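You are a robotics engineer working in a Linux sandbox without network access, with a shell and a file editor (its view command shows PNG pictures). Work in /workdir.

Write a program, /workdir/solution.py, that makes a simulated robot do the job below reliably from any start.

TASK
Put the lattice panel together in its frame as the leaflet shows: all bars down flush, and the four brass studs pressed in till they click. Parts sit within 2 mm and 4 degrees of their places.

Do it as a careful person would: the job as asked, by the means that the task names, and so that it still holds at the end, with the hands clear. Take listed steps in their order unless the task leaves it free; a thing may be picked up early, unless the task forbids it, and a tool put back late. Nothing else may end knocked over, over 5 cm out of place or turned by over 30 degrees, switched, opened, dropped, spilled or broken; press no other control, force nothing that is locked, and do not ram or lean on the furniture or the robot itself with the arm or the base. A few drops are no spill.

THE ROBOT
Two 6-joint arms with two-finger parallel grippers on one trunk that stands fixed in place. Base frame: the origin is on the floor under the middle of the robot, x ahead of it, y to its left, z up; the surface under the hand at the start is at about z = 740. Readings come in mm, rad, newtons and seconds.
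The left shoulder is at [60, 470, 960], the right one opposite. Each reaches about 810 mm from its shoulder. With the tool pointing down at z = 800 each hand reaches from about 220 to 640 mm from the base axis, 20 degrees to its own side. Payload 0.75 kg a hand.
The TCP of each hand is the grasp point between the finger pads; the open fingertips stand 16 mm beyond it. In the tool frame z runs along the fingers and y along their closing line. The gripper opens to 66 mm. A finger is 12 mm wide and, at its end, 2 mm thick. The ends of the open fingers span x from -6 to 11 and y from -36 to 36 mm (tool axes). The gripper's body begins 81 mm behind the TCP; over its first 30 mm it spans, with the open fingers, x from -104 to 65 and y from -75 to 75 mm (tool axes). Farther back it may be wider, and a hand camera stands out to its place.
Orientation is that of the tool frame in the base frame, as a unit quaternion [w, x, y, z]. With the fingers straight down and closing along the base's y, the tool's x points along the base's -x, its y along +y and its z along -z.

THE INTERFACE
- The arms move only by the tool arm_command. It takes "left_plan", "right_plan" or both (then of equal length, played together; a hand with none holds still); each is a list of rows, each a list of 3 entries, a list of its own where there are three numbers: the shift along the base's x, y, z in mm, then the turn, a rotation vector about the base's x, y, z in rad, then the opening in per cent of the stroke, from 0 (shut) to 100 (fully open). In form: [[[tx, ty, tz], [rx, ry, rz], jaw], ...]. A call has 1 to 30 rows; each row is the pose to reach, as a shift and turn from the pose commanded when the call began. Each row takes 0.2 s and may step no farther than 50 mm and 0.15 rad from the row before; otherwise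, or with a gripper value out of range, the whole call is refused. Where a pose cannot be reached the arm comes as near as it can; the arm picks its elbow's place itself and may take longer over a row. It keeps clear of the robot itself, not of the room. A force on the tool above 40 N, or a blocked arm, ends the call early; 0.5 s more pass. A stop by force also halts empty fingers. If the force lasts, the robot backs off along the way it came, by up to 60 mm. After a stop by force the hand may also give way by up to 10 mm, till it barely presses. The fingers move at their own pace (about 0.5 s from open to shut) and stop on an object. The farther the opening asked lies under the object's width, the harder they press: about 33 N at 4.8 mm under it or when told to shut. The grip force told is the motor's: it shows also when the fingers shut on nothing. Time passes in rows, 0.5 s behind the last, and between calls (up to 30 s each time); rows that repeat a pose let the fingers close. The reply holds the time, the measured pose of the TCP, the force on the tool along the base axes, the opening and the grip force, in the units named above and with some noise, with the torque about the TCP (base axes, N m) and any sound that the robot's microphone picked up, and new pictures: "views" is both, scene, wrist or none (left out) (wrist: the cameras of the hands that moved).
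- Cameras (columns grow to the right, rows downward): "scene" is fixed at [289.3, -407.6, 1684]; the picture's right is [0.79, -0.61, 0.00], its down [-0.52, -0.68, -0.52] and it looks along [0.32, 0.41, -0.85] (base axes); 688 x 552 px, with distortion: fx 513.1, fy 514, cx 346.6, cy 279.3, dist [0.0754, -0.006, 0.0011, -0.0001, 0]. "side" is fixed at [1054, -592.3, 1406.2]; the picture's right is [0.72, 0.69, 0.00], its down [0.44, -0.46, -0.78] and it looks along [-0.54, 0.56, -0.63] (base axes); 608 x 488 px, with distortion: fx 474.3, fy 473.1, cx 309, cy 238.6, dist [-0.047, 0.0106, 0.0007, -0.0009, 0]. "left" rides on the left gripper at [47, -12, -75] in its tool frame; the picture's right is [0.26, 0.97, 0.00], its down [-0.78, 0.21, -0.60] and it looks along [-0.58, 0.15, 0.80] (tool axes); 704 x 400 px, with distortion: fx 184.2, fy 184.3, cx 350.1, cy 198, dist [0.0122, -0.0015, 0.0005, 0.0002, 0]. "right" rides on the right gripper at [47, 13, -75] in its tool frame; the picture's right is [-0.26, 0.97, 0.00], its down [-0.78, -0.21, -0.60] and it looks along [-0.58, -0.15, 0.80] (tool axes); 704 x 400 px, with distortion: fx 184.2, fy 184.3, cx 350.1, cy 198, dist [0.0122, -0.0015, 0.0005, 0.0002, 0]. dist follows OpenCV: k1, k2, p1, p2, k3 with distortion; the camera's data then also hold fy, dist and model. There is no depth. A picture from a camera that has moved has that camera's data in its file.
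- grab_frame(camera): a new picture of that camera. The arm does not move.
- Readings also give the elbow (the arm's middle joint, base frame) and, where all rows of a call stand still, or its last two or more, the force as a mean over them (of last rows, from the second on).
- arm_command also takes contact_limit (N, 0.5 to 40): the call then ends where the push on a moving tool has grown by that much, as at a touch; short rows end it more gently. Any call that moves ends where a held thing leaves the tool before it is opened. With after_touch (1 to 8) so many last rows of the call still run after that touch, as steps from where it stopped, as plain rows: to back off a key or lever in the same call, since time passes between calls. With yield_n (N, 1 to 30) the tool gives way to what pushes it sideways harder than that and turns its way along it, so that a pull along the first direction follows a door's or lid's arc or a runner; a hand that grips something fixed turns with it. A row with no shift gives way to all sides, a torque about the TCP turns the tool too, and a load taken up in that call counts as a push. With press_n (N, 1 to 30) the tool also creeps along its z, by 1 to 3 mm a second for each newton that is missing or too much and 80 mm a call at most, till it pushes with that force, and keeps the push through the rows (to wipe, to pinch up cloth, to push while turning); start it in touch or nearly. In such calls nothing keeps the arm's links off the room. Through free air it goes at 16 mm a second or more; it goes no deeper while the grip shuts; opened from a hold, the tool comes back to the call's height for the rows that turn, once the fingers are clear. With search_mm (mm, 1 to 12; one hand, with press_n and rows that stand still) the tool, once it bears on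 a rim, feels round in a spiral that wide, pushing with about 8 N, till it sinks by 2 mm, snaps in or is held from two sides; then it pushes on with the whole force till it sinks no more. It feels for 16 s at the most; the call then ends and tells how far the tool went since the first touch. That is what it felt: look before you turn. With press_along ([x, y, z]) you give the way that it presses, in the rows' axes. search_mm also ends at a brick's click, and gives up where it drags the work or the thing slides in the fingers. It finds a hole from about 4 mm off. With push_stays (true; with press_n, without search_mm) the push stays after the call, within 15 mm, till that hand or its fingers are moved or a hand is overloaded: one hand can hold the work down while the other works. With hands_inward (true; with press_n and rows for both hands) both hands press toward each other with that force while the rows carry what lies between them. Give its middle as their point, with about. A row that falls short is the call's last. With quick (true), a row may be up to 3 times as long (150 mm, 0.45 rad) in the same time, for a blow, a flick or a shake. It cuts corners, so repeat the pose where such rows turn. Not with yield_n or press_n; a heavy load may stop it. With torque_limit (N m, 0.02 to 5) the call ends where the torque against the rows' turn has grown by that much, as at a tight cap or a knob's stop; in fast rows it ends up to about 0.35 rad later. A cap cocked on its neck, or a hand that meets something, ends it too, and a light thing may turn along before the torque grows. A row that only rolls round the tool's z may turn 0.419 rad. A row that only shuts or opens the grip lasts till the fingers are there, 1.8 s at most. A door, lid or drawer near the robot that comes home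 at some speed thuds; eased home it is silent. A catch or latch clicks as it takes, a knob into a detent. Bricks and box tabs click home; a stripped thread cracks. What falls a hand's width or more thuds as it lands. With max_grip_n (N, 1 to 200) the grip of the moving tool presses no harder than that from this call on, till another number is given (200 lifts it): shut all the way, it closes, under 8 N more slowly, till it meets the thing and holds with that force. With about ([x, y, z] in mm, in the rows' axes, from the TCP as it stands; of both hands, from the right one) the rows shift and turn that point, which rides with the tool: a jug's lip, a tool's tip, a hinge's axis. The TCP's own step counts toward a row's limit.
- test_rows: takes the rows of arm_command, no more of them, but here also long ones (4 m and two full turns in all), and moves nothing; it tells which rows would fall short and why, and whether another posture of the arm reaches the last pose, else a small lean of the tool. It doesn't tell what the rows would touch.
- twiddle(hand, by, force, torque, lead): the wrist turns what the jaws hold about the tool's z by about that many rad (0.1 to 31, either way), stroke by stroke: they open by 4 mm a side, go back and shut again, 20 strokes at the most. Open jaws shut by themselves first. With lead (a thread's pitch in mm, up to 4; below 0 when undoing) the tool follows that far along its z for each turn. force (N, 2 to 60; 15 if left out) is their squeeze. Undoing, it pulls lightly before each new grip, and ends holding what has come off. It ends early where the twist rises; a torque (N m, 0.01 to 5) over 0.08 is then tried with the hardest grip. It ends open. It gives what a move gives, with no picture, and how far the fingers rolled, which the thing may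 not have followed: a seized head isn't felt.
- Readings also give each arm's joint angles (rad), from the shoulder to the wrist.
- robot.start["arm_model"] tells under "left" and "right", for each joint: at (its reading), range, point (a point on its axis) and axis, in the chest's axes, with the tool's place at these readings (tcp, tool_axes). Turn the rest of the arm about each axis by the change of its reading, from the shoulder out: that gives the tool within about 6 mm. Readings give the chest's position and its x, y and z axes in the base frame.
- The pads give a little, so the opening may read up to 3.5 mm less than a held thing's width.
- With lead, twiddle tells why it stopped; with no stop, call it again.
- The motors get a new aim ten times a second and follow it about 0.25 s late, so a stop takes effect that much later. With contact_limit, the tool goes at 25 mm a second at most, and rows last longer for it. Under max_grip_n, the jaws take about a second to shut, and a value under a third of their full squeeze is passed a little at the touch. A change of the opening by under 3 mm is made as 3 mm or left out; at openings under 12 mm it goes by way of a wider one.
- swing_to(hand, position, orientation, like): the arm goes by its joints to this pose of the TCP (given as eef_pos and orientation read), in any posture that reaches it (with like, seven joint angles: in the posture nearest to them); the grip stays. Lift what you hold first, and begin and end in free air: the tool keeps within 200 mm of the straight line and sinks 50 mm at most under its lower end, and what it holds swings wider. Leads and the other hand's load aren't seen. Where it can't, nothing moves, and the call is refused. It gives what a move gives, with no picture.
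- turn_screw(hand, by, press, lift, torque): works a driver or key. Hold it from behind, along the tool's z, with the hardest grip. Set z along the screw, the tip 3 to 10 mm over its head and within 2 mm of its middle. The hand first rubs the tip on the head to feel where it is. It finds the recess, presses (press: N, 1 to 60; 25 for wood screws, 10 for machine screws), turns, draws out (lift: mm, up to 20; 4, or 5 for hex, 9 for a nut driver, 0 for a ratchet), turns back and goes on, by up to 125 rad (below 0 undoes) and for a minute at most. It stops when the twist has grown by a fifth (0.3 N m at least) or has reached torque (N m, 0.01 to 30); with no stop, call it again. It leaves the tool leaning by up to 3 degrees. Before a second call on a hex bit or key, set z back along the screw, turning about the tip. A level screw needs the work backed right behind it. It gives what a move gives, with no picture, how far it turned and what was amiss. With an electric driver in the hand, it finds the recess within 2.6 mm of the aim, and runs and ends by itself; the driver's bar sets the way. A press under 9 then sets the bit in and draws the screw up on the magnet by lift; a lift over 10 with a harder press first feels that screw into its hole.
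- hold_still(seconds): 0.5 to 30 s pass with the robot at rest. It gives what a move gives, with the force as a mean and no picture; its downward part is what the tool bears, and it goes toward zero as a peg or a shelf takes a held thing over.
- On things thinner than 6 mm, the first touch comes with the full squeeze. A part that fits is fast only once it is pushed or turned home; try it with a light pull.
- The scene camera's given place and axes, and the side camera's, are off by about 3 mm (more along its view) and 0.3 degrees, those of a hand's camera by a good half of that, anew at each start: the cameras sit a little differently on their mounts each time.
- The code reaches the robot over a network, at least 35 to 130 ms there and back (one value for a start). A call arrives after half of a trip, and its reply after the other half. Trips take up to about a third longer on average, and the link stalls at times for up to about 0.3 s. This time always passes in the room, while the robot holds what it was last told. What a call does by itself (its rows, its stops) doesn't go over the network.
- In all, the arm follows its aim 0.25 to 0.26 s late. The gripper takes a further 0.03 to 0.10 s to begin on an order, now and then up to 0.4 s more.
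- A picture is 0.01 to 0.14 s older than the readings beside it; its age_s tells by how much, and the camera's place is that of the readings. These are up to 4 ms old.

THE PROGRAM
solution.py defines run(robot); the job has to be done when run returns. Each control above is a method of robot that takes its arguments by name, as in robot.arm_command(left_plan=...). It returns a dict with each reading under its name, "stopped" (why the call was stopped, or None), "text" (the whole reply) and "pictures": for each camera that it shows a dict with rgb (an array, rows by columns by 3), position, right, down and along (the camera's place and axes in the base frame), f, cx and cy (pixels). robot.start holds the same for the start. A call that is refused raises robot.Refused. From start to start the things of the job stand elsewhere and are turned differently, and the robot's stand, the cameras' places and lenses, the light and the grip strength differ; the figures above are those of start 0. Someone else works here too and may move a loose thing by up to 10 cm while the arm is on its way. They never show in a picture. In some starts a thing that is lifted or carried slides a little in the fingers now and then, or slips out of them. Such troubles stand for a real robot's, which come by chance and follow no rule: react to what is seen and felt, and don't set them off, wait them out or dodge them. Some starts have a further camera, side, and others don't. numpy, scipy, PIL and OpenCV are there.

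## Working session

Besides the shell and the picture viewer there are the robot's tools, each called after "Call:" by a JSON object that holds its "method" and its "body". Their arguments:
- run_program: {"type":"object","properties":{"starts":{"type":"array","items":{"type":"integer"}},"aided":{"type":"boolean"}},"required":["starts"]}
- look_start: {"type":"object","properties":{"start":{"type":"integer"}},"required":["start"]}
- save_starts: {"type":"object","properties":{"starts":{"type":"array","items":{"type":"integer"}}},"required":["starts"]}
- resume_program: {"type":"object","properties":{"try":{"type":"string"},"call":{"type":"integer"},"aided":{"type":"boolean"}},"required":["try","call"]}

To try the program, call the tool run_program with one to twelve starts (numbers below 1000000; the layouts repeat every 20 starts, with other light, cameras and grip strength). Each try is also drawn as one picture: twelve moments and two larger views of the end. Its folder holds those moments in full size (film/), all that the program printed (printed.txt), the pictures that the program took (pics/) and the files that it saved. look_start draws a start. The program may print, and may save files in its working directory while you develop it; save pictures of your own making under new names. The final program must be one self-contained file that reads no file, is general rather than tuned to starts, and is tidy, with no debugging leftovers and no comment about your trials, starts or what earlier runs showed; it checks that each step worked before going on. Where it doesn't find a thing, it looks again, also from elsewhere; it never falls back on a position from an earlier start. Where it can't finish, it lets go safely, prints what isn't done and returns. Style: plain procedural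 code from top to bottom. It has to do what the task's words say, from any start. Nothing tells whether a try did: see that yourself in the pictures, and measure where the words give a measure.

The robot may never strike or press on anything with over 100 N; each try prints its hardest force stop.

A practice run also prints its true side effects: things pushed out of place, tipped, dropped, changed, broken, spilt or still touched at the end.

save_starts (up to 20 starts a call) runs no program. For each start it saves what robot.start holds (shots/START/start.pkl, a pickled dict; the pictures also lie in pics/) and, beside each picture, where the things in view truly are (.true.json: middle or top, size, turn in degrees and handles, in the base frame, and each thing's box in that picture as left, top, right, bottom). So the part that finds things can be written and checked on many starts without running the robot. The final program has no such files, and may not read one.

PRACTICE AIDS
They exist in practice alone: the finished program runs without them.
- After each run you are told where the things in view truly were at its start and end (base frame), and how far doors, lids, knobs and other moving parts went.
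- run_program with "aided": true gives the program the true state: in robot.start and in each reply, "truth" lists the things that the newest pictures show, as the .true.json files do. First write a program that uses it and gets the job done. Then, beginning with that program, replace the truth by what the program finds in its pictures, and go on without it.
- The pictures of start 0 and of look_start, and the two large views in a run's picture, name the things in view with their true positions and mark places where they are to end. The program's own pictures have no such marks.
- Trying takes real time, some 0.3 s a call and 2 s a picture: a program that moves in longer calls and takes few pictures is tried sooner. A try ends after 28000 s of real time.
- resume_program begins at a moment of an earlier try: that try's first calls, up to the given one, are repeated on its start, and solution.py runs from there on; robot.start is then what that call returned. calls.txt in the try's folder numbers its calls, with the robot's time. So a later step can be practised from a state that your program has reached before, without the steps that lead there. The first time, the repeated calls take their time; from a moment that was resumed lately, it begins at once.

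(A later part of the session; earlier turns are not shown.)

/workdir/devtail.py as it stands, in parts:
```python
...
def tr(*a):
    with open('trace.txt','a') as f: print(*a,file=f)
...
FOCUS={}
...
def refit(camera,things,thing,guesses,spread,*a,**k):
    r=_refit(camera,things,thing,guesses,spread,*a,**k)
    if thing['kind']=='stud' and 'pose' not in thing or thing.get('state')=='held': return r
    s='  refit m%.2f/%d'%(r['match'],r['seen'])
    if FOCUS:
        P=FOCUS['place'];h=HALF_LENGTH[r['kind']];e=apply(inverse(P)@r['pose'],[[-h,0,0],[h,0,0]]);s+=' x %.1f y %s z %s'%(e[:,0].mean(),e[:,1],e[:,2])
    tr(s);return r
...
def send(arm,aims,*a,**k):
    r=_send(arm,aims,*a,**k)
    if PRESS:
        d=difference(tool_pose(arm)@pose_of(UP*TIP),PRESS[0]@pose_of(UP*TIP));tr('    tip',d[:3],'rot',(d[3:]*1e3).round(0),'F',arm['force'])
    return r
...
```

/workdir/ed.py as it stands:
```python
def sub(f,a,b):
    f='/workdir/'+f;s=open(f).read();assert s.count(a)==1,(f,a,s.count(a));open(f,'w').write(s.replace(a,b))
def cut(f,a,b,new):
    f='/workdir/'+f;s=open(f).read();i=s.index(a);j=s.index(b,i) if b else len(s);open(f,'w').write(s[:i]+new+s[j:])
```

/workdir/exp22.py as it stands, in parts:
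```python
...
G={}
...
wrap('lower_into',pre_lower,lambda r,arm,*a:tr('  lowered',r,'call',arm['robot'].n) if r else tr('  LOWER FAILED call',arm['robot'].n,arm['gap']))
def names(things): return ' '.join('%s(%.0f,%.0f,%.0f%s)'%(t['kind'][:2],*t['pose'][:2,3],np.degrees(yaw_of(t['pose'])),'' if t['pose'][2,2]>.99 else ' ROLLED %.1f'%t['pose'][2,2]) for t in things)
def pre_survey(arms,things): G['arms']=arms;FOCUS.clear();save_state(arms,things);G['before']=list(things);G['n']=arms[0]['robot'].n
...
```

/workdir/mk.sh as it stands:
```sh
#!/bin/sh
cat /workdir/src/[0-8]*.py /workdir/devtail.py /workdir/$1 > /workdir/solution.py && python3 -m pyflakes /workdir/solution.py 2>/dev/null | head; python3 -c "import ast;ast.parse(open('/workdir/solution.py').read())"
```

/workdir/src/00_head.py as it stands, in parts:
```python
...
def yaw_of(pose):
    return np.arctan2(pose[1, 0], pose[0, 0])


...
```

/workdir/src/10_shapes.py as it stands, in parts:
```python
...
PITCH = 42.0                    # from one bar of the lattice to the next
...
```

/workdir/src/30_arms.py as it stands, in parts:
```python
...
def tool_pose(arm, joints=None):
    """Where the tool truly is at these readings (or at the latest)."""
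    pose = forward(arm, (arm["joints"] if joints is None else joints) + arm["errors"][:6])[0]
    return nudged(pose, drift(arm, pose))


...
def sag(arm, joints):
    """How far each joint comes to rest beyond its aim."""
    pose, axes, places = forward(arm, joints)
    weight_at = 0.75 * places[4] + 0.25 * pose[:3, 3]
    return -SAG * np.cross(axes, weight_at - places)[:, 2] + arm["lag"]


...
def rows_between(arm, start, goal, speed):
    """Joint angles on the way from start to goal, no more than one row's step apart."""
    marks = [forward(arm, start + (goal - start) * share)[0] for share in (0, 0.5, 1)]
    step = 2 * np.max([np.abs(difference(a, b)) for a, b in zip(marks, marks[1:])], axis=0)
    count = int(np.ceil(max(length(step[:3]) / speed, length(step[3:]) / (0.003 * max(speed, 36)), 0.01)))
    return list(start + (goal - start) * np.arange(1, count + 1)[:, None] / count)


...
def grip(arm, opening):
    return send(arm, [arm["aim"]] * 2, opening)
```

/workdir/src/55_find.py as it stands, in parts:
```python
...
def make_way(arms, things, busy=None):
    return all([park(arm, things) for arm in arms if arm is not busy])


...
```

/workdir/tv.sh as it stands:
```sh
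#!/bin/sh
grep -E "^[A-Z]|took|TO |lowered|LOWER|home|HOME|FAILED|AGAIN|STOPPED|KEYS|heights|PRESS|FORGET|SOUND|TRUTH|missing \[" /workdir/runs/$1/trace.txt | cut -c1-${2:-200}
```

```bash
cd /workdir; cat > exp26x.py <<'E'
import os
START=int(os.getcwd().split('start')[-1]);DICE=np.random.default_rng(START);ARMED=[];DROPS=[]
P_DROP={'long':.5,'short':.4,'stud':0};MOST=5;ONLY_BARS=True
def tell(robot):
    L=robot.grab_frame(camera='scene').get('truth',[])
    _pickle.dump((L,robot.pics-1),open('truth_%03d.pkl'%robot.n,'wb'))
    for t in L:
        if 'bar' in t['name'] and (t.get('tilt') or abs(t['centre'][2]-752)>1) or 'stud' in t['name'] and t.get('tilt'): tr('  TRUTH',t['name'],t['centre'],'yaw',t['yaw'],'tilt',t['tilt'],t['foot_top_z'])
_carry=carry
def carry(arm,things,part,place):
    key=(part['kind'],sum(t['state']=='home' for t in things))
    if key not in DROPS and len(DROPS)<MOST and DICE.random()<P_DROP[part['kind']]: ARMED.append(min(1,DICE.uniform(.15,1.1)));DROPS.append(key)
    r=_carry(arm,things,part,place);ARMED.clear();return r
_drive2=drive
def drive(arm,path,speed=36.0,**k):
    if ARMED and speed==36:
        share=ARMED.pop();way=sum((rows_between(arm,a,b,36) for a,b in zip([arm['joints']]+path,path)),[]);i=max(1,int(share*len(way)))
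        _drive2(arm,way[:i]);p=tool_pose(arm)@FOCUS['part']['grip']
        send(arm,[j-sag(arm,j) for j in (way[i:i+2] or way[-1:])],arm['gap']+9);grip(arm,0);tr('DROPPED share %.2f at'%share,p[:3,3],'yaw %.0f'%np.degrees(yaw_of(p)));G['tell']=4;return False
    return _drive2(arm,path,speed,**k)
_survey=survey
def survey(arms,things):
    if G.get('tell'): make_way(arms,things);tell(arms[0]['robot']);G['tell']-=1
    _survey(arms,things)
if ONLY_BARS:
    _steps=steps_of
    def steps_of(things): return _steps(things)[:10]
E
python3 - <<'E'
from ed import *
sub('exp22.py',"""'' if t['pose'][2,2]>.99 else ' ROLLED %.1f'%t['pose'][2,2]) for t in things)""","""'' if t['pose'][2,2]>.9999 and (t['pose'][2,3]<753 or t['kind'] in('stud','holder')) else ' Z%.0f PITCH %.0f ROLL %.0f m%.2f'%(t['pose'][2,3],np.degrees(np.arcsin(t['pose'][2,0])),np.degrees(np.arctan2(t['pose'][2,1],t['pose'][2,2])),t.get('match',0))) for t in things)""")
sub('devtail.py',"""    if thing['kind']=='stud' and 'pose' not in thing or thing.get('state')=='held': return r""","""    if 'pose' not in thing or thing.get('state')=='held': return r""")
E
cat exp22.py exp26x.py > exp26.py; ./mk.sh exp26.py; cp -r src bak/src_028
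```

```text
(no output)
```

Call:
{"method": "run_program", "body": {"starts": [119,120,107,122,104,111], "aided": true}}

```text
start 119: the program ran to its end; ended at 724 s after 327 calls; force stops 0; side effects: none; picture: runs/028_start119/film.png
truly, at the start (base frame, mm): long teak bar middle [685.0, -189.0, 752.0], turned -1.0 degrees; long teak bar middle [609.0, -239.0, 752.0], turned -1.0 degrees; long teak bar middle [600.0, -273.0, 752.0], turned 1.0 degrees; long teak bar middle [583.0, -320.0, 752.0], turned -4.0 degrees; short ash bar middle [362.0, 331.0, 752.0], turned -112.0 degrees; short ash bar middle [458.0, 388.0, 752.0], turned -87.0 degrees; short ash bar middle [541.0, 359.0, 752.0], turned -70.0 degrees; short ash bar middle [614.0, 388.0, 752.0], turned -89.0 degrees; short ash bar middle [654.0, 360.0, 752.0], turned -93.0 degrees; short ash bar middle [707.0, 373.0, 752.0], turned -92.0 degrees; brass stud middle [509.0, -380.0, 758.0], turned -90.0 degrees; brass stud middle [561.0, -380.0, 758.0], turned -90.0 degrees; brass stud middle [613.0, -380.0, 758.0], turned -90.0 degrees; brass stud middle [665.0, -380.0, 758.0], turned -90.0 degrees; lattice frame middle [572.0, 40.0, 752.0], turned -90.0 degrees
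truly, at the end (base frame, mm): long teak bar middle [508.0, 39.0, 752.0], turned 90.0 degrees; long teak bar middle [609.0, -239.0, 752.0], turned -1.0 degrees; long teak bar middle [550.0, 39.0, 752.0], turned 90.0 degrees; long teak bar middle [392.0, -24.0, 752.0], turned 92.0 degrees; short ash bar middle [362.0, 331.0, 752.0], turned -112.0 degrees; short ash bar middle [458.0, 388.0, 752.0], turned -87.0 degrees; short ash bar middle [541.0, 359.0, 752.0], turned -70.0 degrees; short ash bar middle [614.0, 388.0, 752.0], turned -89.0 degrees; short ash bar middle [654.0, 360.0, 752.0], turned -93.0 degrees; short ash bar middle [707.0, 373.0, 752.0], turned -92.0 degrees; brass stud middle [509.0, -380.0, 758.0], turned -90.0 degrees; brass stud middle [561.0, -380.0, 758.0], turned -90.0 degrees; brass stud middle [613.0, -380.0, 758.0], turned -90.0 degrees; brass stud middle [665.0, -380.0, 758.0], turned -90.0 degrees
Not done: 2 long bars, 6 short bars and 4 studs are not home.

start 120: the program ran to its end; ended at 1140 s after 651 calls; force stops 0; side effects: none; picture: runs/028_start120/film.png
truly, at the start (base frame, mm): long teak bar middle [702.0, -189.0, 752.0], turned 3.0 degrees; long teak bar middle [606.0, -230.0, 752.0], turned -1.0 degrees; long teak bar middle [622.0, -280.0, 752.0], turned -2.0 degrees; long teak bar middle [629.0, -328.0, 752.0], turned -4.0 degrees; short ash bar middle [369.0, 285.0, 752.0], turned -75.0 degrees; short ash bar middle [491.0, 403.0, 752.0], turned -85.0 degrees; short ash bar middle [563.0, 361.0, 752.0], turned -95.0 degrees; short ash bar middle [612.0, 410.0, 752.0], turned -93.0 degrees; short ash bar middle [656.0, 396.0, 752.0], turned -91.0 degrees; short ash bar middle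 [692.0, 386.0, 752.0], turned -90.0 degrees; brass stud middle [509.0, -380.0, 758.0], turned -90.0 degrees; brass stud middle [561.0, -380.0, 758.0], turned -90.0 degrees; brass stud middle [613.0, -380.0, 758.0], turned -90.0 degrees; brass stud middle [665.0, -380.0, 758.0], turned -90.0 degrees; lattice frame middle [572.0, 40.0, 752.0], turned -90.0 degrees
truly, at the end (base frame, mm): long teak bar middle [508.0, 39.0, 752.0], turned 90.0 degrees; long teak bar middle [634.0, 39.0, 752.0], turned -90.0 degrees; long teak bar middle [550.0, 39.0, 752.0], turned 90.0 degrees; long teak bar middle [592.0, 39.0, 752.0], turned 90.0 degrees; short ash bar middle [571.0, 102.0, 752.0], turned 180.0 degrees; short ash bar middle [571.0, 60.0, 752.0], turned 0.0 degrees; short ash bar middle [571.0, 18.0, 752.0], turned 0.0 degrees; short ash bar middle [620.0, 248.0, 747.0], turned 1.0 degrees; short ash bar middle [560.0, 144.0, 764.0], turned 0.0 degrees; short ash bar middle [692.0, 386.0, 752.0], turned -90.0 degrees; brass stud middle [509.0, -380.0, 758.0], turned -90.0 degrees; brass stud middle [561.0, -380.0, 758.0], turned -90.0 degrees; brass stud middle [613.0, -380.0, 758.0], turned -90.0 degrees; brass stud middle [665.0, -380.0, 758.0], turned -90.0 degrees
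Not done: 0 long bars, 3 short bars and 4 studs are not home.

start 107: the program ran to its end; ended at 479 s after 262 calls; force stops 0; side effects: none; picture: runs/028_start107/film.png
truly, at the start (base frame, mm): long teak bar middle [638.0, -182.0, 752.0], turned 0.0 degrees; long teak bar middle [605.0, -237.0, 752.0], turned 2.0 degrees; long teak bar middle [625.0, -278.0, 752.0], turned 3.0 degrees; long teak bar middle [603.0, -325.0, 752.0], turned -3.0 degrees; short ash bar middle [368.0, 316.0, 752.0], turned -91.0 degrees; short ash bar middle [483.0, 405.0, 752.0], turned -81.0 degrees; short ash bar middle [576.0, 371.0, 752.0], turned -91.0 degrees; short ash bar middle [615.0, 356.0, 752.0], turned -86.0 degrees; short ash bar middle [659.0, 387.0, 752.0], turned -90.0 degrees; short ash bar middle [701.0, 405.0, 752.0], turned -92.0 degrees; brass stud middle [509.0, -380.0, 758.0], turned -90.0 degrees; brass stud middle [561.0, -380.0, 758.0], turned -90.0 degrees; brass stud middle [613.0, -380.0, 758.0], turned -90.0 degrees; brass stud middle [665.0, -380.0, 758.0], turned -90.0 degrees; lattice frame middle [572.0, 40.0, 752.0], turned -90.0 degrees
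truly, at the end (base frame, mm): long teak bar middle [509.0, 41.0, 752.0], turned 90.0 degrees; long teak bar middle [369.0, -94.0, 747.0], turned 79.0 degrees; long teak bar middle [551.0, 41.0, 752.0], turned 90.0 degrees; long teak bar middle [592.0, 41.0, 752.0], turned 90.0 degrees; short ash bar middle [368.0, 316.0, 752.0], turned -91.0 degrees; short ash bar middle [483.0, 405.0, 752.0], turned -81.0 degrees; short ash bar middle [576.0, 371.0, 752.0], turned -91.0 degrees; short ash bar middle [615.0, 356.0, 752.0], turned -86.0 degrees; short ash bar middle [659.0, 387.0, 752.0], turned -90.0 degrees; short ash bar middle [701.0, 405.0, 752.0], turned -92.0 degrees; brass stud middle [509.0, -380.0, 758.0], turned -90.0 degrees; brass stud middle [561.0, -380.0, 758.0], turned -90.0 degrees; brass stud middle [613.0, -380.0, 758.0], turned -90.0 degrees; brass stud middle [665.0, -380.0, 758.0], turned -90.0 degrees
Not done: 1 long bars, 6 short bars and 4 studs are not home.

start 122: the program ran to its end; ended at 907 s after 480 calls; force stops 0; side effects: none; picture: runs/028_start122/film.png
truly, at the start (base frame, mm): long teak bar middle [605.0, -189.0, 752.0], turned -1.0 degrees; long teak bar middle [550.0, -237.0, 752.0], turned 0.0 degrees; long teak bar middle [612.0, -274.0, 752.0], turned 0.0 degrees; long teak bar middle [629.0, -329.0, 752.0], turned -2.0 degrees; short ash bar middle [437.0, 404.0, 752.0], turned -115.0 degrees; short ash bar middle [523.0, 422.0, 752.0], turned -94.0 degrees; short ash bar middle [564.0, 364.0, 752.0], turned -90.0 degrees; short ash bar middle [606.0, 379.0, 752.0], turned -97.0 degrees; short ash bar middle [664.0, 355.0, 752.0], turned -87.0 degrees; short ash bar middle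 [702.0, 376.0, 752.0], turned -89.0 degrees; brass stud middle [509.0, -380.0, 758.0], turned -90.0 degrees; brass stud middle [561.0, -380.0, 758.0], turned -90.0 degrees; brass stud middle [613.0, -380.0, 758.0], turned -90.0 degrees; brass stud middle [665.0, -380.0, 758.0], turned -90.0 degrees; tool tray middle [395.0, -700.0, 757.0], turned -90.0 degrees; pocket level middle [467.0, -700.0, 760.0], turned -87.0 degrees
truly, at the end (base frame, mm): long teak bar middle [508.0, 40.0, 752.0], turned 90.0 degrees; long teak bar middle [550.0, 40.0, 752.0], turned 90.0 degrees; long teak bar middle [592.0, 40.0, 752.0], turned 90.0 degrees; long teak bar middle [634.0, 40.0, 752.0], turned -90.0 degrees; short ash bar middle [571.0, 61.0, 752.0], turned 180.0 degrees; short ash bar middle [571.0, 145.0, 752.0], turned 180.0 degrees; short ash bar middle [571.0, 19.0, 752.0], turned 0.0 degrees; short ash bar middle [571.0, 103.0, 752.0], turned 0.0 degrees; short ash bar middle [571.0, -65.0, 752.0], turned 180.0 degrees; short ash bar middle [571.0, -23.0, 752.0], turned 180.0 degrees; brass stud middle [509.0, -380.0, 758.0], turned -90.0 degrees; brass stud middle [561.0, -380.0, 758.0], turned -90.0 degrees; brass stud middle [613.0, -380.0, 758.0], turned -90.0 degrees; brass stud middle [665.0, -380.0, 758.0], turned -90.0 degrees
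Done: all bars are flush and the four studs have clicked.

start 104: the program ran to its end; ended at 540 s after 304 calls; force stops 0; side effects: none; picture: runs/028_start104/film.png
truly, at the start (base frame, mm): long teak bar middle [611.0, -187.0, 752.0], turned 2.0 degrees; long teak bar middle [582.0, -228.0, 752.0], turned 0.0 degrees; long teak bar middle [624.0, -277.0, 752.0], turned -1.0 degrees; long teak bar middle [595.0, -322.0, 752.0], turned -2.0 degrees; short ash bar middle [427.0, 373.0, 752.0], turned -80.0 degrees; short ash bar middle [491.0, 385.0, 752.0], turned -91.0 degrees; short ash bar middle [554.0, 401.0, 752.0], turned -82.0 degrees; short ash bar middle [619.0, 363.0, 752.0], turned -91.0 degrees; short ash bar middle [656.0, 364.0, 752.0], turned -91.0 degrees; short ash bar middle [726.0, 386.0, 752.0], turned -81.0 degrees; brass stud middle [509.0, -380.0, 758.0], turned -90.0 degrees; brass stud middle [561.0, -380.0, 758.0], turned -90.0 degrees; brass stud middle [613.0, -380.0, 758.0], turned -90.0 degrees; brass stud middle [665.0, -380.0, 758.0], turned -90.0 degrees; lattice frame middle [572.0, 40.0, 752.0], turned -90.0 degrees
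truly, at the end (base frame, mm): long teak bar middle [551.0, 39.0, 752.0], turned 90.0 degrees; long teak bar middle [509.0, 39.0, 752.0], turned 90.0 degrees; long teak bar middle [593.0, 39.0, 752.0], turned 90.0 degrees; long teak bar middle [303.0, -26.0, 747.0], turned -90.0 degrees; short ash bar middle [427.0, 373.0, 752.0], turned -80.0 degrees; short ash bar middle [491.0, 385.0, 752.0], turned -91.0 degrees; short ash bar middle [554.0, 401.0, 752.0], turned -82.0 degrees; short ash bar middle [619.0, 363.0, 752.0], turned -91.0 degrees; short ash bar middle [656.0, 364.0, 752.0], turned -91.0 degrees; short ash bar middle [726.0, 386.0, 752.0], turned -81.0 degrees; brass stud middle [509.0, -380.0, 758.0], turned -90.0 degrees; brass stud middle [561.0, -380.0, 758.0], turned -90.0 degrees; brass stud middle [613.0, -380.0, 758.0], turned -90.0 degrees; brass stud middle [665.0, -380.0, 758.0], turned -90.0 degrees; lattice frame middle [572.0, 39.0, 752.0], turned -90.0 degrees
Not done: 1 long bars, 6 short bars and 4 studs are not home.

start 111: the program ran to its end; ended at 586 s after 307 calls; force stops 0; side effects: none; picture: runs/028_start111/film.png
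truly, at the start (base frame, mm): long teak bar middle [624.0, -188.0, 752.0], turned -3.0 degrees; long teak bar middle [588.0, -236.0, 752.0], turned -3.0 degrees; long teak bar middle [612.0, -274.0, 752.0], turned 1.0 degrees; long teak bar middle [502.0, -326.0, 752.0], turned 2.0 degrees; short ash bar middle [378.0, 309.0, 752.0], turned -114.0 degrees; short ash bar middle [491.0, 340.0, 752.0], turned -74.0 degrees; short ash bar middle [575.0, 343.0, 752.0], turned -89.0 degrees; short ash bar middle [613.0, 363.0, 752.0], turned -88.0 degrees; short ash bar middle [650.0, 349.0, 752.0], turned -91.0 degrees; short ash bar middle [709.0, 385.0, 752.0], turned -80.0 degrees; brass stud middle [509.0, -380.0, 758.0], turned -90.0 degrees; brass stud middle [561.0, -380.0, 758.0], turned -90.0 degrees; brass stud middle [613.0, -380.0, 758.0], turned -90.0 degrees; brass stud middle [665.0, -380.0, 758.0], turned -90.0 degrees; lattice frame middle [572.0, 40.0, 752.0], turned -90.0 degrees
truly, at the end (base frame, mm): long teak bar middle [341.0, 16.0, 747.0], turned 87.0 degrees; long teak bar middle [592.0, 39.0, 752.0], turned 90.0 degrees; long teak bar middle [508.0, 39.0, 752.0], turned 90.0 degrees; long teak bar middle [550.0, 39.0, 752.0], turned -90.0 degrees; short ash bar middle [378.0, 309.0, 752.0], turned -114.0 degrees; short ash bar middle [491.0, 340.0, 752.0], turned -74.0 degrees; short ash bar middle [575.0, 343.0, 752.0], turned -89.0 degrees; short ash bar middle [613.0, 363.0, 752.0], turned -88.0 degrees; short ash bar middle [650.0, 349.0, 752.0], turned -91.0 degrees; short ash bar middle [709.0, 385.0, 752.0], turned -80.0 degrees; brass stud middle [509.0, -380.0, 758.0], turned -90.0 degrees; brass stud middle [561.0, -380.0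, 758.0], turned -90.0 degrees; brass stud middle [613.0, -380.0, 758.0], turned -90.0 degrees; brass stud middle [665.0, -380.0, 758.0], turned -90.0 degrees; lattice frame middle [571.0, 39.0, 752.0], turned -90.0 degrees; tool tray middle [395.0, -700.0, 757.0], turned -90.0 degrees
Not done: 1 long bars, 6 short bars and 4 studs are not home.
```

```bash
cd /workdir; for s in 119 107; do echo "=== $s"; ./tv.sh 028_start$s 170 | grep -v "missing \[0, 0, 0\] gone  new $" | awk '/DROPPED/{p=1} p' | head -75; done
```

```text
=== 119
DROPPED share 0.87 at [566.   26.7 804.6] yaw -90
  TRAVEL FAILED
  LOWER FAILED call 105 0.0
SET ASIDE
  FORGET lo(593,45,-90 Z815 PITCH 0 ROLL 1 m0.95)
  TRUTH long teak bar [567.0, 22.0, 765.0] yaw 90.0 tilt 5 [739.0, 791.0]
SURVEY call 110 - 111 missing [0, 0, 0] gone  new lo(566,-14,90 Z768 PITCH -5 ROLL -0 m0.59)
TAKE call 111 t 222 long [565.8 -13.7 768. ] left k=2 L=30 w=28 head -0 lean 30 roll -5 strain 0.1
  took False 35.0 DOUBTED
  TRUTH long teak bar [567.0, 22.0, 765.0] yaw 90.0 tilt 5 [739.0, 791.0]
TAKE call 116 t 239 long [566.  -15.6 768.7] left k=2 L=30 w=28 head -0 lean 30 roll -5 strain 0.1
  took True 26.3 
  TO [591.1  45.2] roll 0 head -0 lean 30 roll 0 True strain 0.1
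  DIP AGAIN -0.024
  DIP AGAIN 0.028
  LOWER FAILED call 157 26.8
SET ASIDE
  TO [391.  -54.7] roll 0 head -0 lean 30 roll 0 False strain 0.2
  lowered True call 166
TAKE call 169 t 353 long [391.  -54.7 752. ] left k=1 L=35 w=28 head -0 lean 35 roll 0 strain 0.3
  took False 34.3 DOUBTED
TAKE call 174 t 363 long [389.7 -56.  752. ] left k=2 L=25 w=28 head -0 lean 25 roll 0 strain 0.2
  took True 26.3 
  TO [591.1  45.2] roll 0 head -0 lean 25 roll 0 True strain 0.5
  DIP AGAIN -0.024
  DIP AGAIN 0.028
  LOWER FAILED call 212 26.7
SET ASIDE
  TO [391.  -54.7] roll 0 head -0 lean 25 roll 0 False strain 0.2
  lowered True call 221
TAKE call 223 t 476 long [391.  -54.7 752. ] left k=1 L=40 w=28 head -0 lean 40 roll 0 strain 0.3
  took False 34.3 DOUBTED
TAKE call 227 t 485 long [392.3 -56.3 752. ] left k=1 L=35 w=28 head 0 lean 35 roll 0 strain 0.2
  took True 26.3 
  TO [591.1  45.2] roll 0 head -0 lean 35 roll 0 True strain 0.8
  DIP AGAIN -0.024
  DIP AGAIN 0.028
  LOWER FAILED call 265 26.8
SET ASIDE
  TO [392.3 -56.3] roll 0 head 0 lean 35 roll 0 False strain 0.2
  lowered True call 274
TAKE call 276 t 600 long [392.3 -56.3 752. ] left k=2 L=35 w=28 head 0 lean 35 roll 0 strain 0.3
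  took False 34.3 DOUBTED
TAKE call 280 t 609 long [392. -58. 752.] left k=1 L=40 w=28 head 1 lean 40 roll 0 strain 0.3
  took True 26.3 
  TO [591.1  45.2] roll 0 head -0 lean 40 roll 0 True strain 0.2
  DIP AGAIN -0.024
  DIP AGAIN 0.028
  LOWER FAILED call 317 26.7
SET ASIDE
  TO [392. -58.] roll 0 head 1 lean 40 roll 0 False strain 0.3
  lowered True call 326
END call 327 t 724 cpu 104
=== 107
DROPPED share 0.63 at [400.3 -96.4 902.6] yaw 65
  TRAVEL FAILED
  LOWER FAILED call 63 0.0
SET ASIDE
  FORGET lo(399,-60,76 Z926 PITCH -12 ROLL 6 m0.81)
  TRUTH long teak bar [359.0, -96.0, 747.0] yaw 80.0 tilt 90 [740.0, 754.0]
SURVEY call 68 - 69 missing [0, 0, 0] gone  new lo(359,-99,-100 Z747 PITCH 0 ROLL 90 m0.87)
TAKE call 69 t 139 long [ 625.5 -281.   752. ] right k=-2 L=35 w=28 head -87 lean 35 roll 0 strain 0.5
  took True 26.3 
  TO [550.1  37.7] roll 0 head 0 lean 35 roll 0 True strain 0.2
  lowered True call 96
  heights [ 1.  -0.3]
  home
  TRUTH long teak bar [359.0, -96.0, 747.0] yaw 80.0 tilt 90 [740.0, 754.0]
TAKE call 101 t 204 long [ 603.9 -328.2  752. ] right k=2 L=40 w=28 head -93 lean 40 roll 0 strain 0.6
  took True 26.3 
  TO [592.1  37.9] roll 0 head 0 lean 40 roll 0 True strain 4.1
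  lowered True call 126
  heights [ 0.2 -0. ]
  home
  TRUTH long teak bar [359.0, -96.0, 747.0] yaw 80.0 tilt 90 [740.0, 754.0]
TAKE call 131 t 260 long [358.5 -99.1 747. ] left k=0 L=50 w=28 head -10 lean 40 roll 0 strain 0.3
  took False 33.0 DOUBTED
  TRUTH long teak bar [359.0, -96.0, 747.0] yaw 80.0 tilt 90 [740.0, 754.0]
TAKE call 136 t 270 long [358.4 -99.6 747. ] right k=0 L=60 w=28 head 170 lean -30 roll 0 strain 0.1
   KEYS call 139 {'right hand out of reach, approached as far as the arm can': "row 2 (row 2: the arm would meet the robot's body; short by 14.0 mm and 0.0 rad)"}
   KEYS call 140 {'right hand out of reach, approached as far as the arm can': "row 1 (row 1: the arm would meet the robot's body; short by 5.0 mm and 0.0 rad)"}
   KEYS call 141 {'right hand out of reach, approached as far as the arm can': "row 1 (row 1: the arm would meet the robot's body; short by 6.0 mm and 0.0 rad)"}
   KEYS call 142 {'right hand out of reach, approached as far as the arm can': "row 1 (row 1: the arm would meet the robot's body; short by 6.0 mm and 0.0 rad)"}
   KEYS call 143 {'right hand out of reach, approached as far as the arm can': "row 1 (row 1: the arm would meet the robot's body; short by 7.0 mm and 0.0 rad)"}
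   KEYS call 144 {'right hand out of reach, approached as far as the arm can': "row 1 (row 1: the arm would meet the robot's body; short by 6.0 mm and 0.0 rad)"}
   KEYS call 145 {'right hand out of reach, approached as far as the arm can': "row 1 (row 1: the arm would meet the robot's body; short by 8.0 mm and 0.0 rad)"}
   KEYS call 146 {'right hand out of reach, approached as far as the arm can': "row 1 (row 1: the arm would meet the robot's body; short by 7.0 mm and 0.0 rad)"}
   KEYS call 147 {'right hand out of reach, approached as far as the arm can': "row 1 (row 1: the arm would meet the robot's body; short by 6.0 mm and 0.0 rad)"}
   KEYS call 148 {'right hand out of reach, approached as far as the arm can': "row 1 (row 1: the arm would meet the robot's body; short by 7.0 mm and 0.0 rad)"}
   KEYS call 149 {'right hand out of reach, approached as far as the arm can': "row 1 (row 1: the arm would meet the robot's body; short by 6.0 mm and 0.0 rad)"}
   KEYS call 150 {'right hand out of reach, approached as far as the arm can': "row 1 (row 1: the arm would meet the robot's body; short by 7.0 mm and 0.0 rad)"}
  took False 34.0 
TAKE call 156 t 296 long [358.4 -99.5 747. ] left k=0 L=40 w=28 head -10 lean 50 roll 0 strain 0.4
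  took False 33.0 DOUBTED
TAKE call 160 t 305 long [358.3 -99.4 747. ] right k=0 L=70 w=28 head 170 lean -20 roll 0 strain 0.2
  took False 34.0 
TAKE call 180 t 335 long [358.4 -99.6 747. ] left k=0 L=50 w=28 head -10 lean 40 roll 0 strain 0.3
  took False 33.0 DOUBTED
TAKE call 184 t 344 long [358.4 -99.5 747. ] right k=0 L=60 w=28 head 170 lean -30 roll 0 strain 0.1
   KEYS call 198 {'right hand out of reach, approached as far as the arm can': "row 1 (row 1: the arm would meet the robot's body; short by 6.0 mm and 0.0 rad)"}
   KEYS call 200 {'right hand out of reach, approached as far as the arm can': "row 1 (row 1: the arm would meet the robot's body; short by 23.0 mm and 0.017 rad)"}
  took True 26.2 
  TO [392.4 -13. ] roll 10 head 0 lean 50 roll 0 False strain 0.4
  TRAVEL FAILED
  LOWER FAILED call 202 26.2
SET ASIDE
  TO [358.4 -99.5] roll 90 head -10 lean -30 roll 0 False strain 0.1
  TRAVEL FAILED
  LOWER FAILED call 203 26.2
  TO [392.4 -13. ] roll 0 head 0 lean 60 roll 0 False strain 0.5
  TRAVEL FAILED
  LOWER FAILED call 204 26.2
  TO [322.1  36.7] roll 10 head 0 lean 50 roll 0 False strain 0.4
  TRAVEL FAILED
  LOWER FAILED call 205 26.2
  TO [392.4 -13. ] roll 10 head 0 lean 50 roll 0 False strain 0.4
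  TRAVEL FAILED
  LOWER FAILED call 206 26.2
   KEYS call 209 {'right hand out of reach, approached as far as the arm can': "row 3 (row 3: the arm would meet the robot's body; short by 5.0 mm and 0.0 rad)"}
  FORGET lo(369,-98,-101 Z745 PITCH -1 ROLL 93 m0.90)
SURVEY call 211 - 214 missing [0, 0, 0] gone  new lo(368,-96,-101 Z747 PITCH 0 ROLL 90 m0.87)
TAKE call 214 t 389 long [368.4 -96.2 747. ] left k=0 L=40 w=28 head -11 lean 50 roll 0 strain 0.4
  took False 33.0 DOUBTED
TAKE call 218 t 405 long [368.3 -96.5 747. ] right k=1 L=60 w=28 head 169 lean -30 roll 0 strain 0.1
  TRAVEL FAILED
  took False 34.3 DOUBTED
TAKE call 219 t 405 long [368.3 -96.5 747. ] left k=-1 L=50 w=28 head -11 lean 40 roll 0 strain 0.3
  took True 26.3 
  TO [392.4 -13. ] roll 10 head -180 lean -40 roll 0 False strain 0.2
```

```bash
cd /workdir; for s in 104 111; do echo "=== $s"; ./tv.sh 028_start$s 170 | grep -v "missing \[0, 0, 0\] gone  new $" | awk '/DROPPED/{p=1} p' | grep -v "heights\|  home\|lowered True\|took True" | head -70; done
```

```text
=== 104
DROPPED share 0.27 at [ 539.9 -231.4  806.1] yaw -157
  TRAVEL FAILED
  LOWER FAILED call 98 0.0
SET ASIDE
  FORGET lo(522,-196,-146 Z807 PITCH 2 ROLL 0 m0.84)
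  TRUTH long teak bar [517.0, -208.0, 747.0] yaw 19.0 tilt 90 [740.0, 754.0]
SURVEY call 103 - 104 missing [0, 0, 0] gone  new lo(525,-198,-161 Z747 PITCH 0 ROLL 90 m0.93)
TAKE call 104 t 219 long [ 632.1 -266.4  752. ] right k=0 L=15 w=14 head -1 lean 15 roll 0 strain 0.0
  TO [400.8 -48.1] roll 0 head 90 lean 15 roll 0 False strain 0.1
  TRUTH long teak bar [517.0, -208.0, 747.0] yaw 19.0 tilt 90 [740.0, 754.0]
TAKE call 124 t 259 long [400.8 -48.1 752. ] left k=2 L=35 w=14 head -90 lean 35 roll 0 strain 1.1
  TO [600.8  51.8] roll 0 head -90 lean 35 roll 0 True strain 1.2
  TRUTH long teak bar [517.0, -208.0, 747.0] yaw 19.0 tilt 90 [740.0, 754.0]
TAKE call 150 t 305 long [ 525.1 -194.1  747. ] right k=0 L=60 w=28 head 110 lean -30 roll 0 strain 0.1
  TO [400.8  51.9] roll 10 head -0 lean 50 roll 0 False strain 0.3
   KEYS call 164 {'heard': 'thud'}
   SOUND call 164 heard: thud
DROPPED share 0.87 at [337.  -13.5 899.9] yaw 92
  TRAVEL FAILED
  LOWER FAILED call 165 0.0
SET ASIDE
  FORGET lo(345,14,90 Z881 PITCH 0 ROLL 10 m0.94)
  TRUTH long teak bar [303.0, -26.0, 747.0] yaw -90.0 tilt 90 [740.0, 754.0]
SURVEY call 171 - 172 missing [0, 0, 0] gone  new lo(310,-14,-90 Z747 PITCH 0 ROLL 90 m0.93)
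TAKE call 172 t 341 long [309.5 -14.3 747. ] left k=0 L=50 w=28 head 0 lean 40 roll 0 strain 0.4
  took False 33.2 DOUBTED
  TRUTH long teak bar [303.0, -26.0, 747.0] yaw -90.0 tilt 90 [740.0, 754.0]
TAKE call 177 t 356 long [310.2 -13.7 747. ] right k=0 L=70 w=28 head -180 lean -20 roll 0 strain 0.3
   KEYS call 184 {'right hand out of reach, approached as far as the arm can': "row 1 (row 1: the arm would meet the robot's body; short by 6.0 mm and 0.0 rad)"}
   KEYS call 185 {'right hand out of reach, approached as far as the arm can': "row 1 (row 1: the arm would meet the robot's body; short by 7.0 mm and 0.0 rad)"}
   KEYS call 186 {'right hand out of reach, approached as far as the arm can': "row 1 (row 1: the arm would meet the robot's body; short by 7.0 mm and 0.0 rad)"}
   KEYS call 187 {'right hand out of reach, approached as far as the arm can': "row 1 (row 1: the arm would meet the robot's body; short by 7.0 mm and 0.0 rad)"}
   KEYS call 188 {'right hand out of reach, approached as far as the arm can': "row 1 (row 1: the arm would meet the robot's body; short by 7.0 mm and 0.0 rad)"}
   KEYS call 189 {'right hand out of reach, approached as far as the arm can': "row 1 (row 1: the arm would meet the robot's body; short by 7.0 mm and 0.0 rad)"}
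  took False 34.1 
  TRUTH long teak bar [303.0, -26.0, 747.0] yaw -90.0 tilt 90 [740.0, 754.0]
TAKE call 196 t 383 long [310.6 -13.6 747. ] left k=0 L=40 w=28 head 0 lean 50 roll 0 strain 0.4
   KEYS call 197 {'left hand out of reach, approached as far as the arm can': "row 16 (row 16: the arm would meet the robot's body; short by 24.0 mm and 0.087 rad)"}
  took False 33.2 DOUBTED
  TRUTH long teak bar [303.0, -26.0, 747.0] yaw -90.0 tilt 90 [740.0, 754.0]
TAKE call 201 t 392 long [310.3 -13.3 747. ] right k=0 L=60 w=28 head -180 lean -30 roll 0 strain 0.2
   KEYS call 204 {'right hand out of reach, approached as far as the arm can': "row 2 (row 2: the arm would meet the robot's body; short by 16.0 mm and 0.0 rad)"}
   KEYS call 205 {'right hand out of reach, approached as far as the arm can': "row 1 (row 1: the arm would meet the robot's body; short by 11.0 mm and 0.017 rad)"}
   KEYS call 206 {'right hand out of reach, approached as far as the arm can': "row 1 (row 1: the arm would meet the robot's body; short by 13.0 mm and 0.017 rad)"}
   KEYS call 207 {'right hand out of reach, approached as far as the arm can': "row 1 (row 1: the arm would meet the robot's body; short by 12.0 mm and 0.017 rad)"}
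   KEYS call 208 {'right hand out of reach, approached as far as the arm can': "row 1 (row 1: the arm would meet the robot's body; short by 12.0 mm and 0.017 rad)"}
   KEYS call 209 {'right hand out of reach, approached as far as the arm can': "row 1 (row 1: the arm would meet the robot's body; short by 12.0 mm and 0.017 rad)"}
   KEYS call 210 {'right hand out of reach, approached as far as the arm can': "row 2 (row 2: the arm would meet the robot's body; short by 15.0 mm and 0.0 rad)"}
   KEYS call 211 {'right hand out of reach, approached as far as the arm can': "row 2 (row 2: the arm would meet the robot's body; short by 7.0 mm and 0.0 rad)"}
   KEYS call 212 {'right hand out of reach, approached as far as the arm can': "row 2 (row 2: the arm would meet the robot's body; short by 11.0 mm and 0.017 rad)"}
   KEYS call 213 {'right hand out of reach, approached as far as the arm can': "row 2 (row 2: the arm would meet the robot's body; short by 7.0 mm and 0.017 rad)"}
   KEYS call 214 {'right hand out of reach, approached as far as the arm can': "row 2 (row 2: the arm would meet the robot's body; short by 11.0 mm and 0.017 rad)"}
   KEYS call 215 {'right hand out of reach, approached as far as the arm can': "row 2 (row 2: the arm would meet the robot's body; short by 9.0 mm and 0.017 rad)"}
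  took False 34.1 
TAKE call 222 t 423 long [311.1 -13.7 747. ] left k=0 L=50 w=28 head 1 lean 40 roll 0 strain 0.4
  took False 33.2 DOUBTED
TAKE call 228 t 435 long [310.3 -13.4 747. ] left k=1 L=50 w=28 head 0 lean 40 roll 0 strain 0.3
   KEYS call 231 {'left hand out of reach, approached as far as the arm can': "row 2 (row 2: the arm would meet the robot's body; short by 22.0 mm and 0.052 rad)"}
   KEYS call 232 {'left hand out of reach, approached as far as the arm can': "row 2 (row 2: the arm would meet the robot's body; short by 8.0 mm and 0.017 rad)"}
   KEYS call 233 {'left hand out of reach, approached as far as the arm can': "row 2 (row 2: the arm would meet the robot's body; short by 7.0 mm and 0.035 rad)"}
   KEYS call 234 {'left hand out of reach, approached as far as the arm can': "row 2 (row 2: the arm would meet the robot's body; short by 8.0 mm and 0.052 rad)"}
   KEYS call 235 {'left hand out of reach, approached as far as the arm can': "row 4 (row 4: the arm would meet the robot's body; short by 11.0 mm and 0.07 rad)"}
   KEYS call 236 {'left hand out of reach, approached as far as the arm can': "row 2 (row 2: the arm would meet the robot's body; short by 16.0 mm and 0.105 rad)"}
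   KEYS call 237 {'left hand out of reach, approached as far as the arm can': "row 1 (row 1: the arm would meet the robot's body; short by 16.0 mm and 0.122 rad)"}
   KEYS call 238 {'left hand out of reach, approached as far as the arm can': "row 1 (row 1: the arm would meet the robot's body; short by 16.0 mm and 0.122 rad)"}
   KEYS call 239 {'left hand out of reach, approached as far as the arm can': "row 1 (row 1: the arm would meet the robot's body; short by 17.0 mm and 0.122 rad)"}
   KEYS call 240 {'left hand out of reach, approached as far as the arm can': "row 1 (row 1: the arm would meet the robot's body; short by 17.0 mm and 0.122 rad)"}
   KEYS call 241 {'left hand out of reach, approached as far as the arm can': "row 1 (row 1: the arm would meet the robot's body; short by 18.0 mm and 0.122 rad)"}
   KEYS call 242 {'left hand out of reach, approached as far as the arm can': "row 1 (row 1: the arm would meet the robot's body; short by 18.0 mm and 0.122 rad)"}
  took False 34.1 
=== 111
DROPPED share 0.31 at [ 528.5 -152.8  842.8] yaw -164
  TRAVEL FAILED
  LOWER FAILED call 34 0.0
SET ASIDE
  FORGET lo(524,-120,-153 Z844 PITCH 8 ROLL 3 m0.82)
  TRUTH long teak bar [533.0, -186.0, 752.0] yaw 6.0 tilt 180 [740.0, 764.0]
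SURVEY call 39 - 40 missing [0, 0, 0] gone  new lo(528,-190,6 Z752 PITCH 0 ROLL 180 m0.93)
TAKE call 40 t 85 long [ 607.6 -277.4  752. ] right k=-2 L=25 w=14 head 1 lean 25 roll 0 strain 1.5
  TO [502.9  36.4] roll 0 head 90 lean 25 roll 0 True strain 0.1
  TRUTH long teak bar [533.0, -186.0, 752.0] yaw 6.0 tilt 180 [740.0, 764.0]
TAKE call 73 t 148 long [ 498.3 -330.2  752. ] right k=2 L=35 w=28 head 92 lean 35 roll 0 strain 0.4
  TO [544.9  36.7] roll 0 head 0 lean 35 roll 0 True strain 0.1
  TRUTH long teak bar [533.0, -186.0, 752.0] yaw 6.0 tilt 180 [740.0, 764.0]
TAKE call 104 t 205 long [ 583.9 -239.8  752. ] right k=0 L=15 w=14 head -3 lean 15 roll 0 strain 0.0
  TO [387.2 -14.3] roll 0 head 90 lean 15 roll 0 False strain 0.1
  TRUTH long teak bar [533.0, -186.0, 752.0] yaw 6.0 tilt 180 [740.0, 764.0]
TAKE call 123 t 236 long [387.2 -14.3 752. ] left k=-1 L=35 w=28 head 0 lean 35 roll 0 strain 0.3
  TO [586.9  36.9] roll 0 head 0 lean 35 roll 0 True strain 0.4
TAKE call 156 t 294 long [ 529.3 -188.2  752. ] right k=0 L=170 w=14 head 7 lean 10 roll 0 strain 0.0
  TO [386.9  35.7] roll 135 head 90 lean 10 roll -45 False strain 0.0
DROPPED share 0.91 at [391.2   9.5 828.5] yaw 85
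  TRAVEL FAILED
  LOWER FAILED call 168 0.0
SET ASIDE
  FORGET lo(386,37,90 Z811 PITCH 1 ROLL 135 m0.55)
  TRUTH long teak bar [341.0, 16.0, 747.0] yaw 87.0 tilt 90 [740.0, 754.0]
SURVEY call 174 - 175 missing [0, 0, 0] gone  new lo(334,12,-93 Z747 PITCH 0 ROLL 90 m0.97)
TAKE call 175 t 324 long [333.9  12.1 747. ] left k=0 L=50 w=28 head -3 lean 40 roll 0 strain 0.4
  took False 34.3 DOUBTED
  TRUTH long teak bar [341.0, 16.0, 747.0] yaw 87.0 tilt 90 [740.0, 754.0]
TAKE call 180 t 340 long [335.4  11.5 747. ] right k=0 L=60 w=28 head 177 lean -30 roll 0 strain 0.2
   KEYS call 183 {'right hand out of reach, approached as far as the arm can': "row 1 (row 1: the arm would meet the robot's body; short by 6.0 mm and 0.0 rad)"}
   KEYS call 184 {'right hand out of reach, approached as far as the arm can': "row 1 (row 1: the arm would meet the robot's body; short by 8.0 mm and 0.0 rad)"}
   KEYS call 185 {'right hand out of reach, approached as far as the arm can': "row 1 (row 1: the arm would meet the robot's body; short by 8.0 mm and 0.0 rad)"}
   KEYS call 186 {'right hand out of reach, approached as far as the arm can': "row 1 (row 1: the arm would meet the robot's body; short by 8.0 mm and 0.0 rad)"}
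   KEYS call 187 {'right hand out of reach, approached as far as the arm can': "row 1 (row 1: the arm would meet the robot's body; short by 7.0 mm and 0.0 rad)"}
   KEYS call 188 {'right hand out of reach, approached as far as the arm can': "row 1 (row 1: the arm would meet the robot's body; short by 7.0 mm and 0.0 rad)"}
   KEYS call 189 {'right hand out of reach, approached as far as the arm can': "row 3 (row 3: the arm would meet the robot's body; short by 14.0 mm and 0.0 rad)"}
   KEYS call 190 {'right hand out of reach, approached as far as the arm can': "row 2 (row 2: the arm would meet the robot's body; short by 3.0 mm and 0.0 rad)"}
   KEYS call 191 {'right hand out of reach, approached as far as the arm can': "row 2 (row 2: the arm would meet the robot's body; short by 8.0 mm and 0.0 rad)"}
   KEYS call 192 {'right hand out of reach, approached as far as the arm can': "row 2 (row 2: the arm would meet the robot's body; short by 10.0 mm and 0.0 rad)"}
   KEYS call 193 {'right hand out of reach, approached as far as the arm can': "row 2 (row 2: the arm would meet the robot's body; short by 9.0 mm and 0.0 rad)"}
   KEYS call 194 {'right hand out of reach, approached as far as the arm can': "row 2 (row 2: the arm would meet the robot's body; short by 13.0 mm and 0.0 rad)"}
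  took False 34.0 
  TRUTH long teak bar [341.0, 16.0, 747.0] yaw 87.0 tilt 90 [740.0, 754.0]
TAKE call 202 t 369 long [335.4  11.5 747. ] right k=0 L=70 w=28 head 177 lean -20 roll 0 strain 0.3
  took False 34.0 DOUBTED
  TRUTH long teak bar [341.0, 16.0, 747.0] yaw 87.0 tilt 90 [740.0, 754.0]
TAKE call 207 t 380 long [335.4  11.5 747. ] right k=0 L=40 w=28 head -3 lean 50 roll 0 strain 0.4
  took False 34.0 
TAKE call 228 t 413 long [335.2  11.7 747. ] left k=0 L=50 w=28 head -3 lean 40 roll 0 strain 0.4
  took False 34.3 DOUBTED
TAKE call 232 t 421 long [335.2  11.7 747. ] right k=0 L=60 w=28 head 177 lean -30 roll 0 strain 0.2
   KEYS call 235 {'right hand out of reach, approached as far as the arm can': "row 3 (row 3: the arm would meet the robot's body; short by 10.0 mm and 0.017 rad)"}
   KEYS call 236 {'right hand out of reach, approached as far as the arm can': "row 1 (row 1: the arm would meet the robot's body; short by 13.0 mm and 0.017 rad)"}
   KEYS call 237 {'right hand out of reach, approached as far as the arm can': "row 1 (row 1: the arm would meet the robot's body; short by 13.0 mm and 0.017 rad)"}
   KEYS call 238 {'right hand out of reach, approached as far as the arm can': "row 1 (row 1: the arm would meet the robot's body; short by 14.0 mm and 0.017 rad)"}
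   KEYS call 239 {'right hand out of reach, approached as far as the arm can': "row 1 (row 1: the arm would meet the robot's body; short by 14.0 mm and 0.017 rad)"}
   KEYS call 240 {'right hand out of reach, approached as far as the arm can': "row 1 (row 1: the arm would meet the robot's body; short by 15.0 mm and 0.017 rad)"}
   KEYS call 241 {'right hand out of reach, approached as far as the arm can': "row 2 (row 2: the arm would meet the robot's body; short by 11.0 mm and 0.017 rad)"}
   KEYS call 242 {'right hand out of reach, approached as far as the arm can': "row 2 (row 2: the arm would meet the robot's body; short by 17.0 mm and 0.035 rad)"}
   KEYS call 243 {'right hand out of reach, approached as far as the arm can': "row 2 (row 2: the arm would meet the robot's body; short by 8.0 mm and 0.017 rad)"}
   KEYS call 244 {'right hand out of reach, approached as far as the arm can': "row 4 (row 4: the arm would meet the robot's body; short by 12.0 mm and 0.052 rad)"}
   KEYS call 245 {'right hand out of reach, approached as far as the arm can': "row 4 (row 4: the arm would meet the robot's body; short by 23.0 mm and 0.087 rad)"}
   KEYS call 246 {'right hand out of reach, approached as far as the arm can': "row 5 (row 5: the arm would meet the robot's body; short by 10.0 mm and 0.052 rad)"}
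   KEYS call 250 {'right hand out of reach, approached as far as the arm can': 'row 3 (row 3: joint 5 at its end (1 is at the shoulder); short by 4.0 mm and 0.017 rad)'}
  took False 34.0 
   KEYS call 251 {'right hand out of reach, approached as far as the arm can': 'row 1 (row 1: joint 5 at its end (1 is at the shoulder); short by 17.0 mm and 0.087 rad)'}
TAKE call 254 t 457 long [335.4  11.7 747. ] left k=1 L=50 w=28 head -3 lean 40 roll 0 strain 0.4
  took False 34.3 DOUBTED
```

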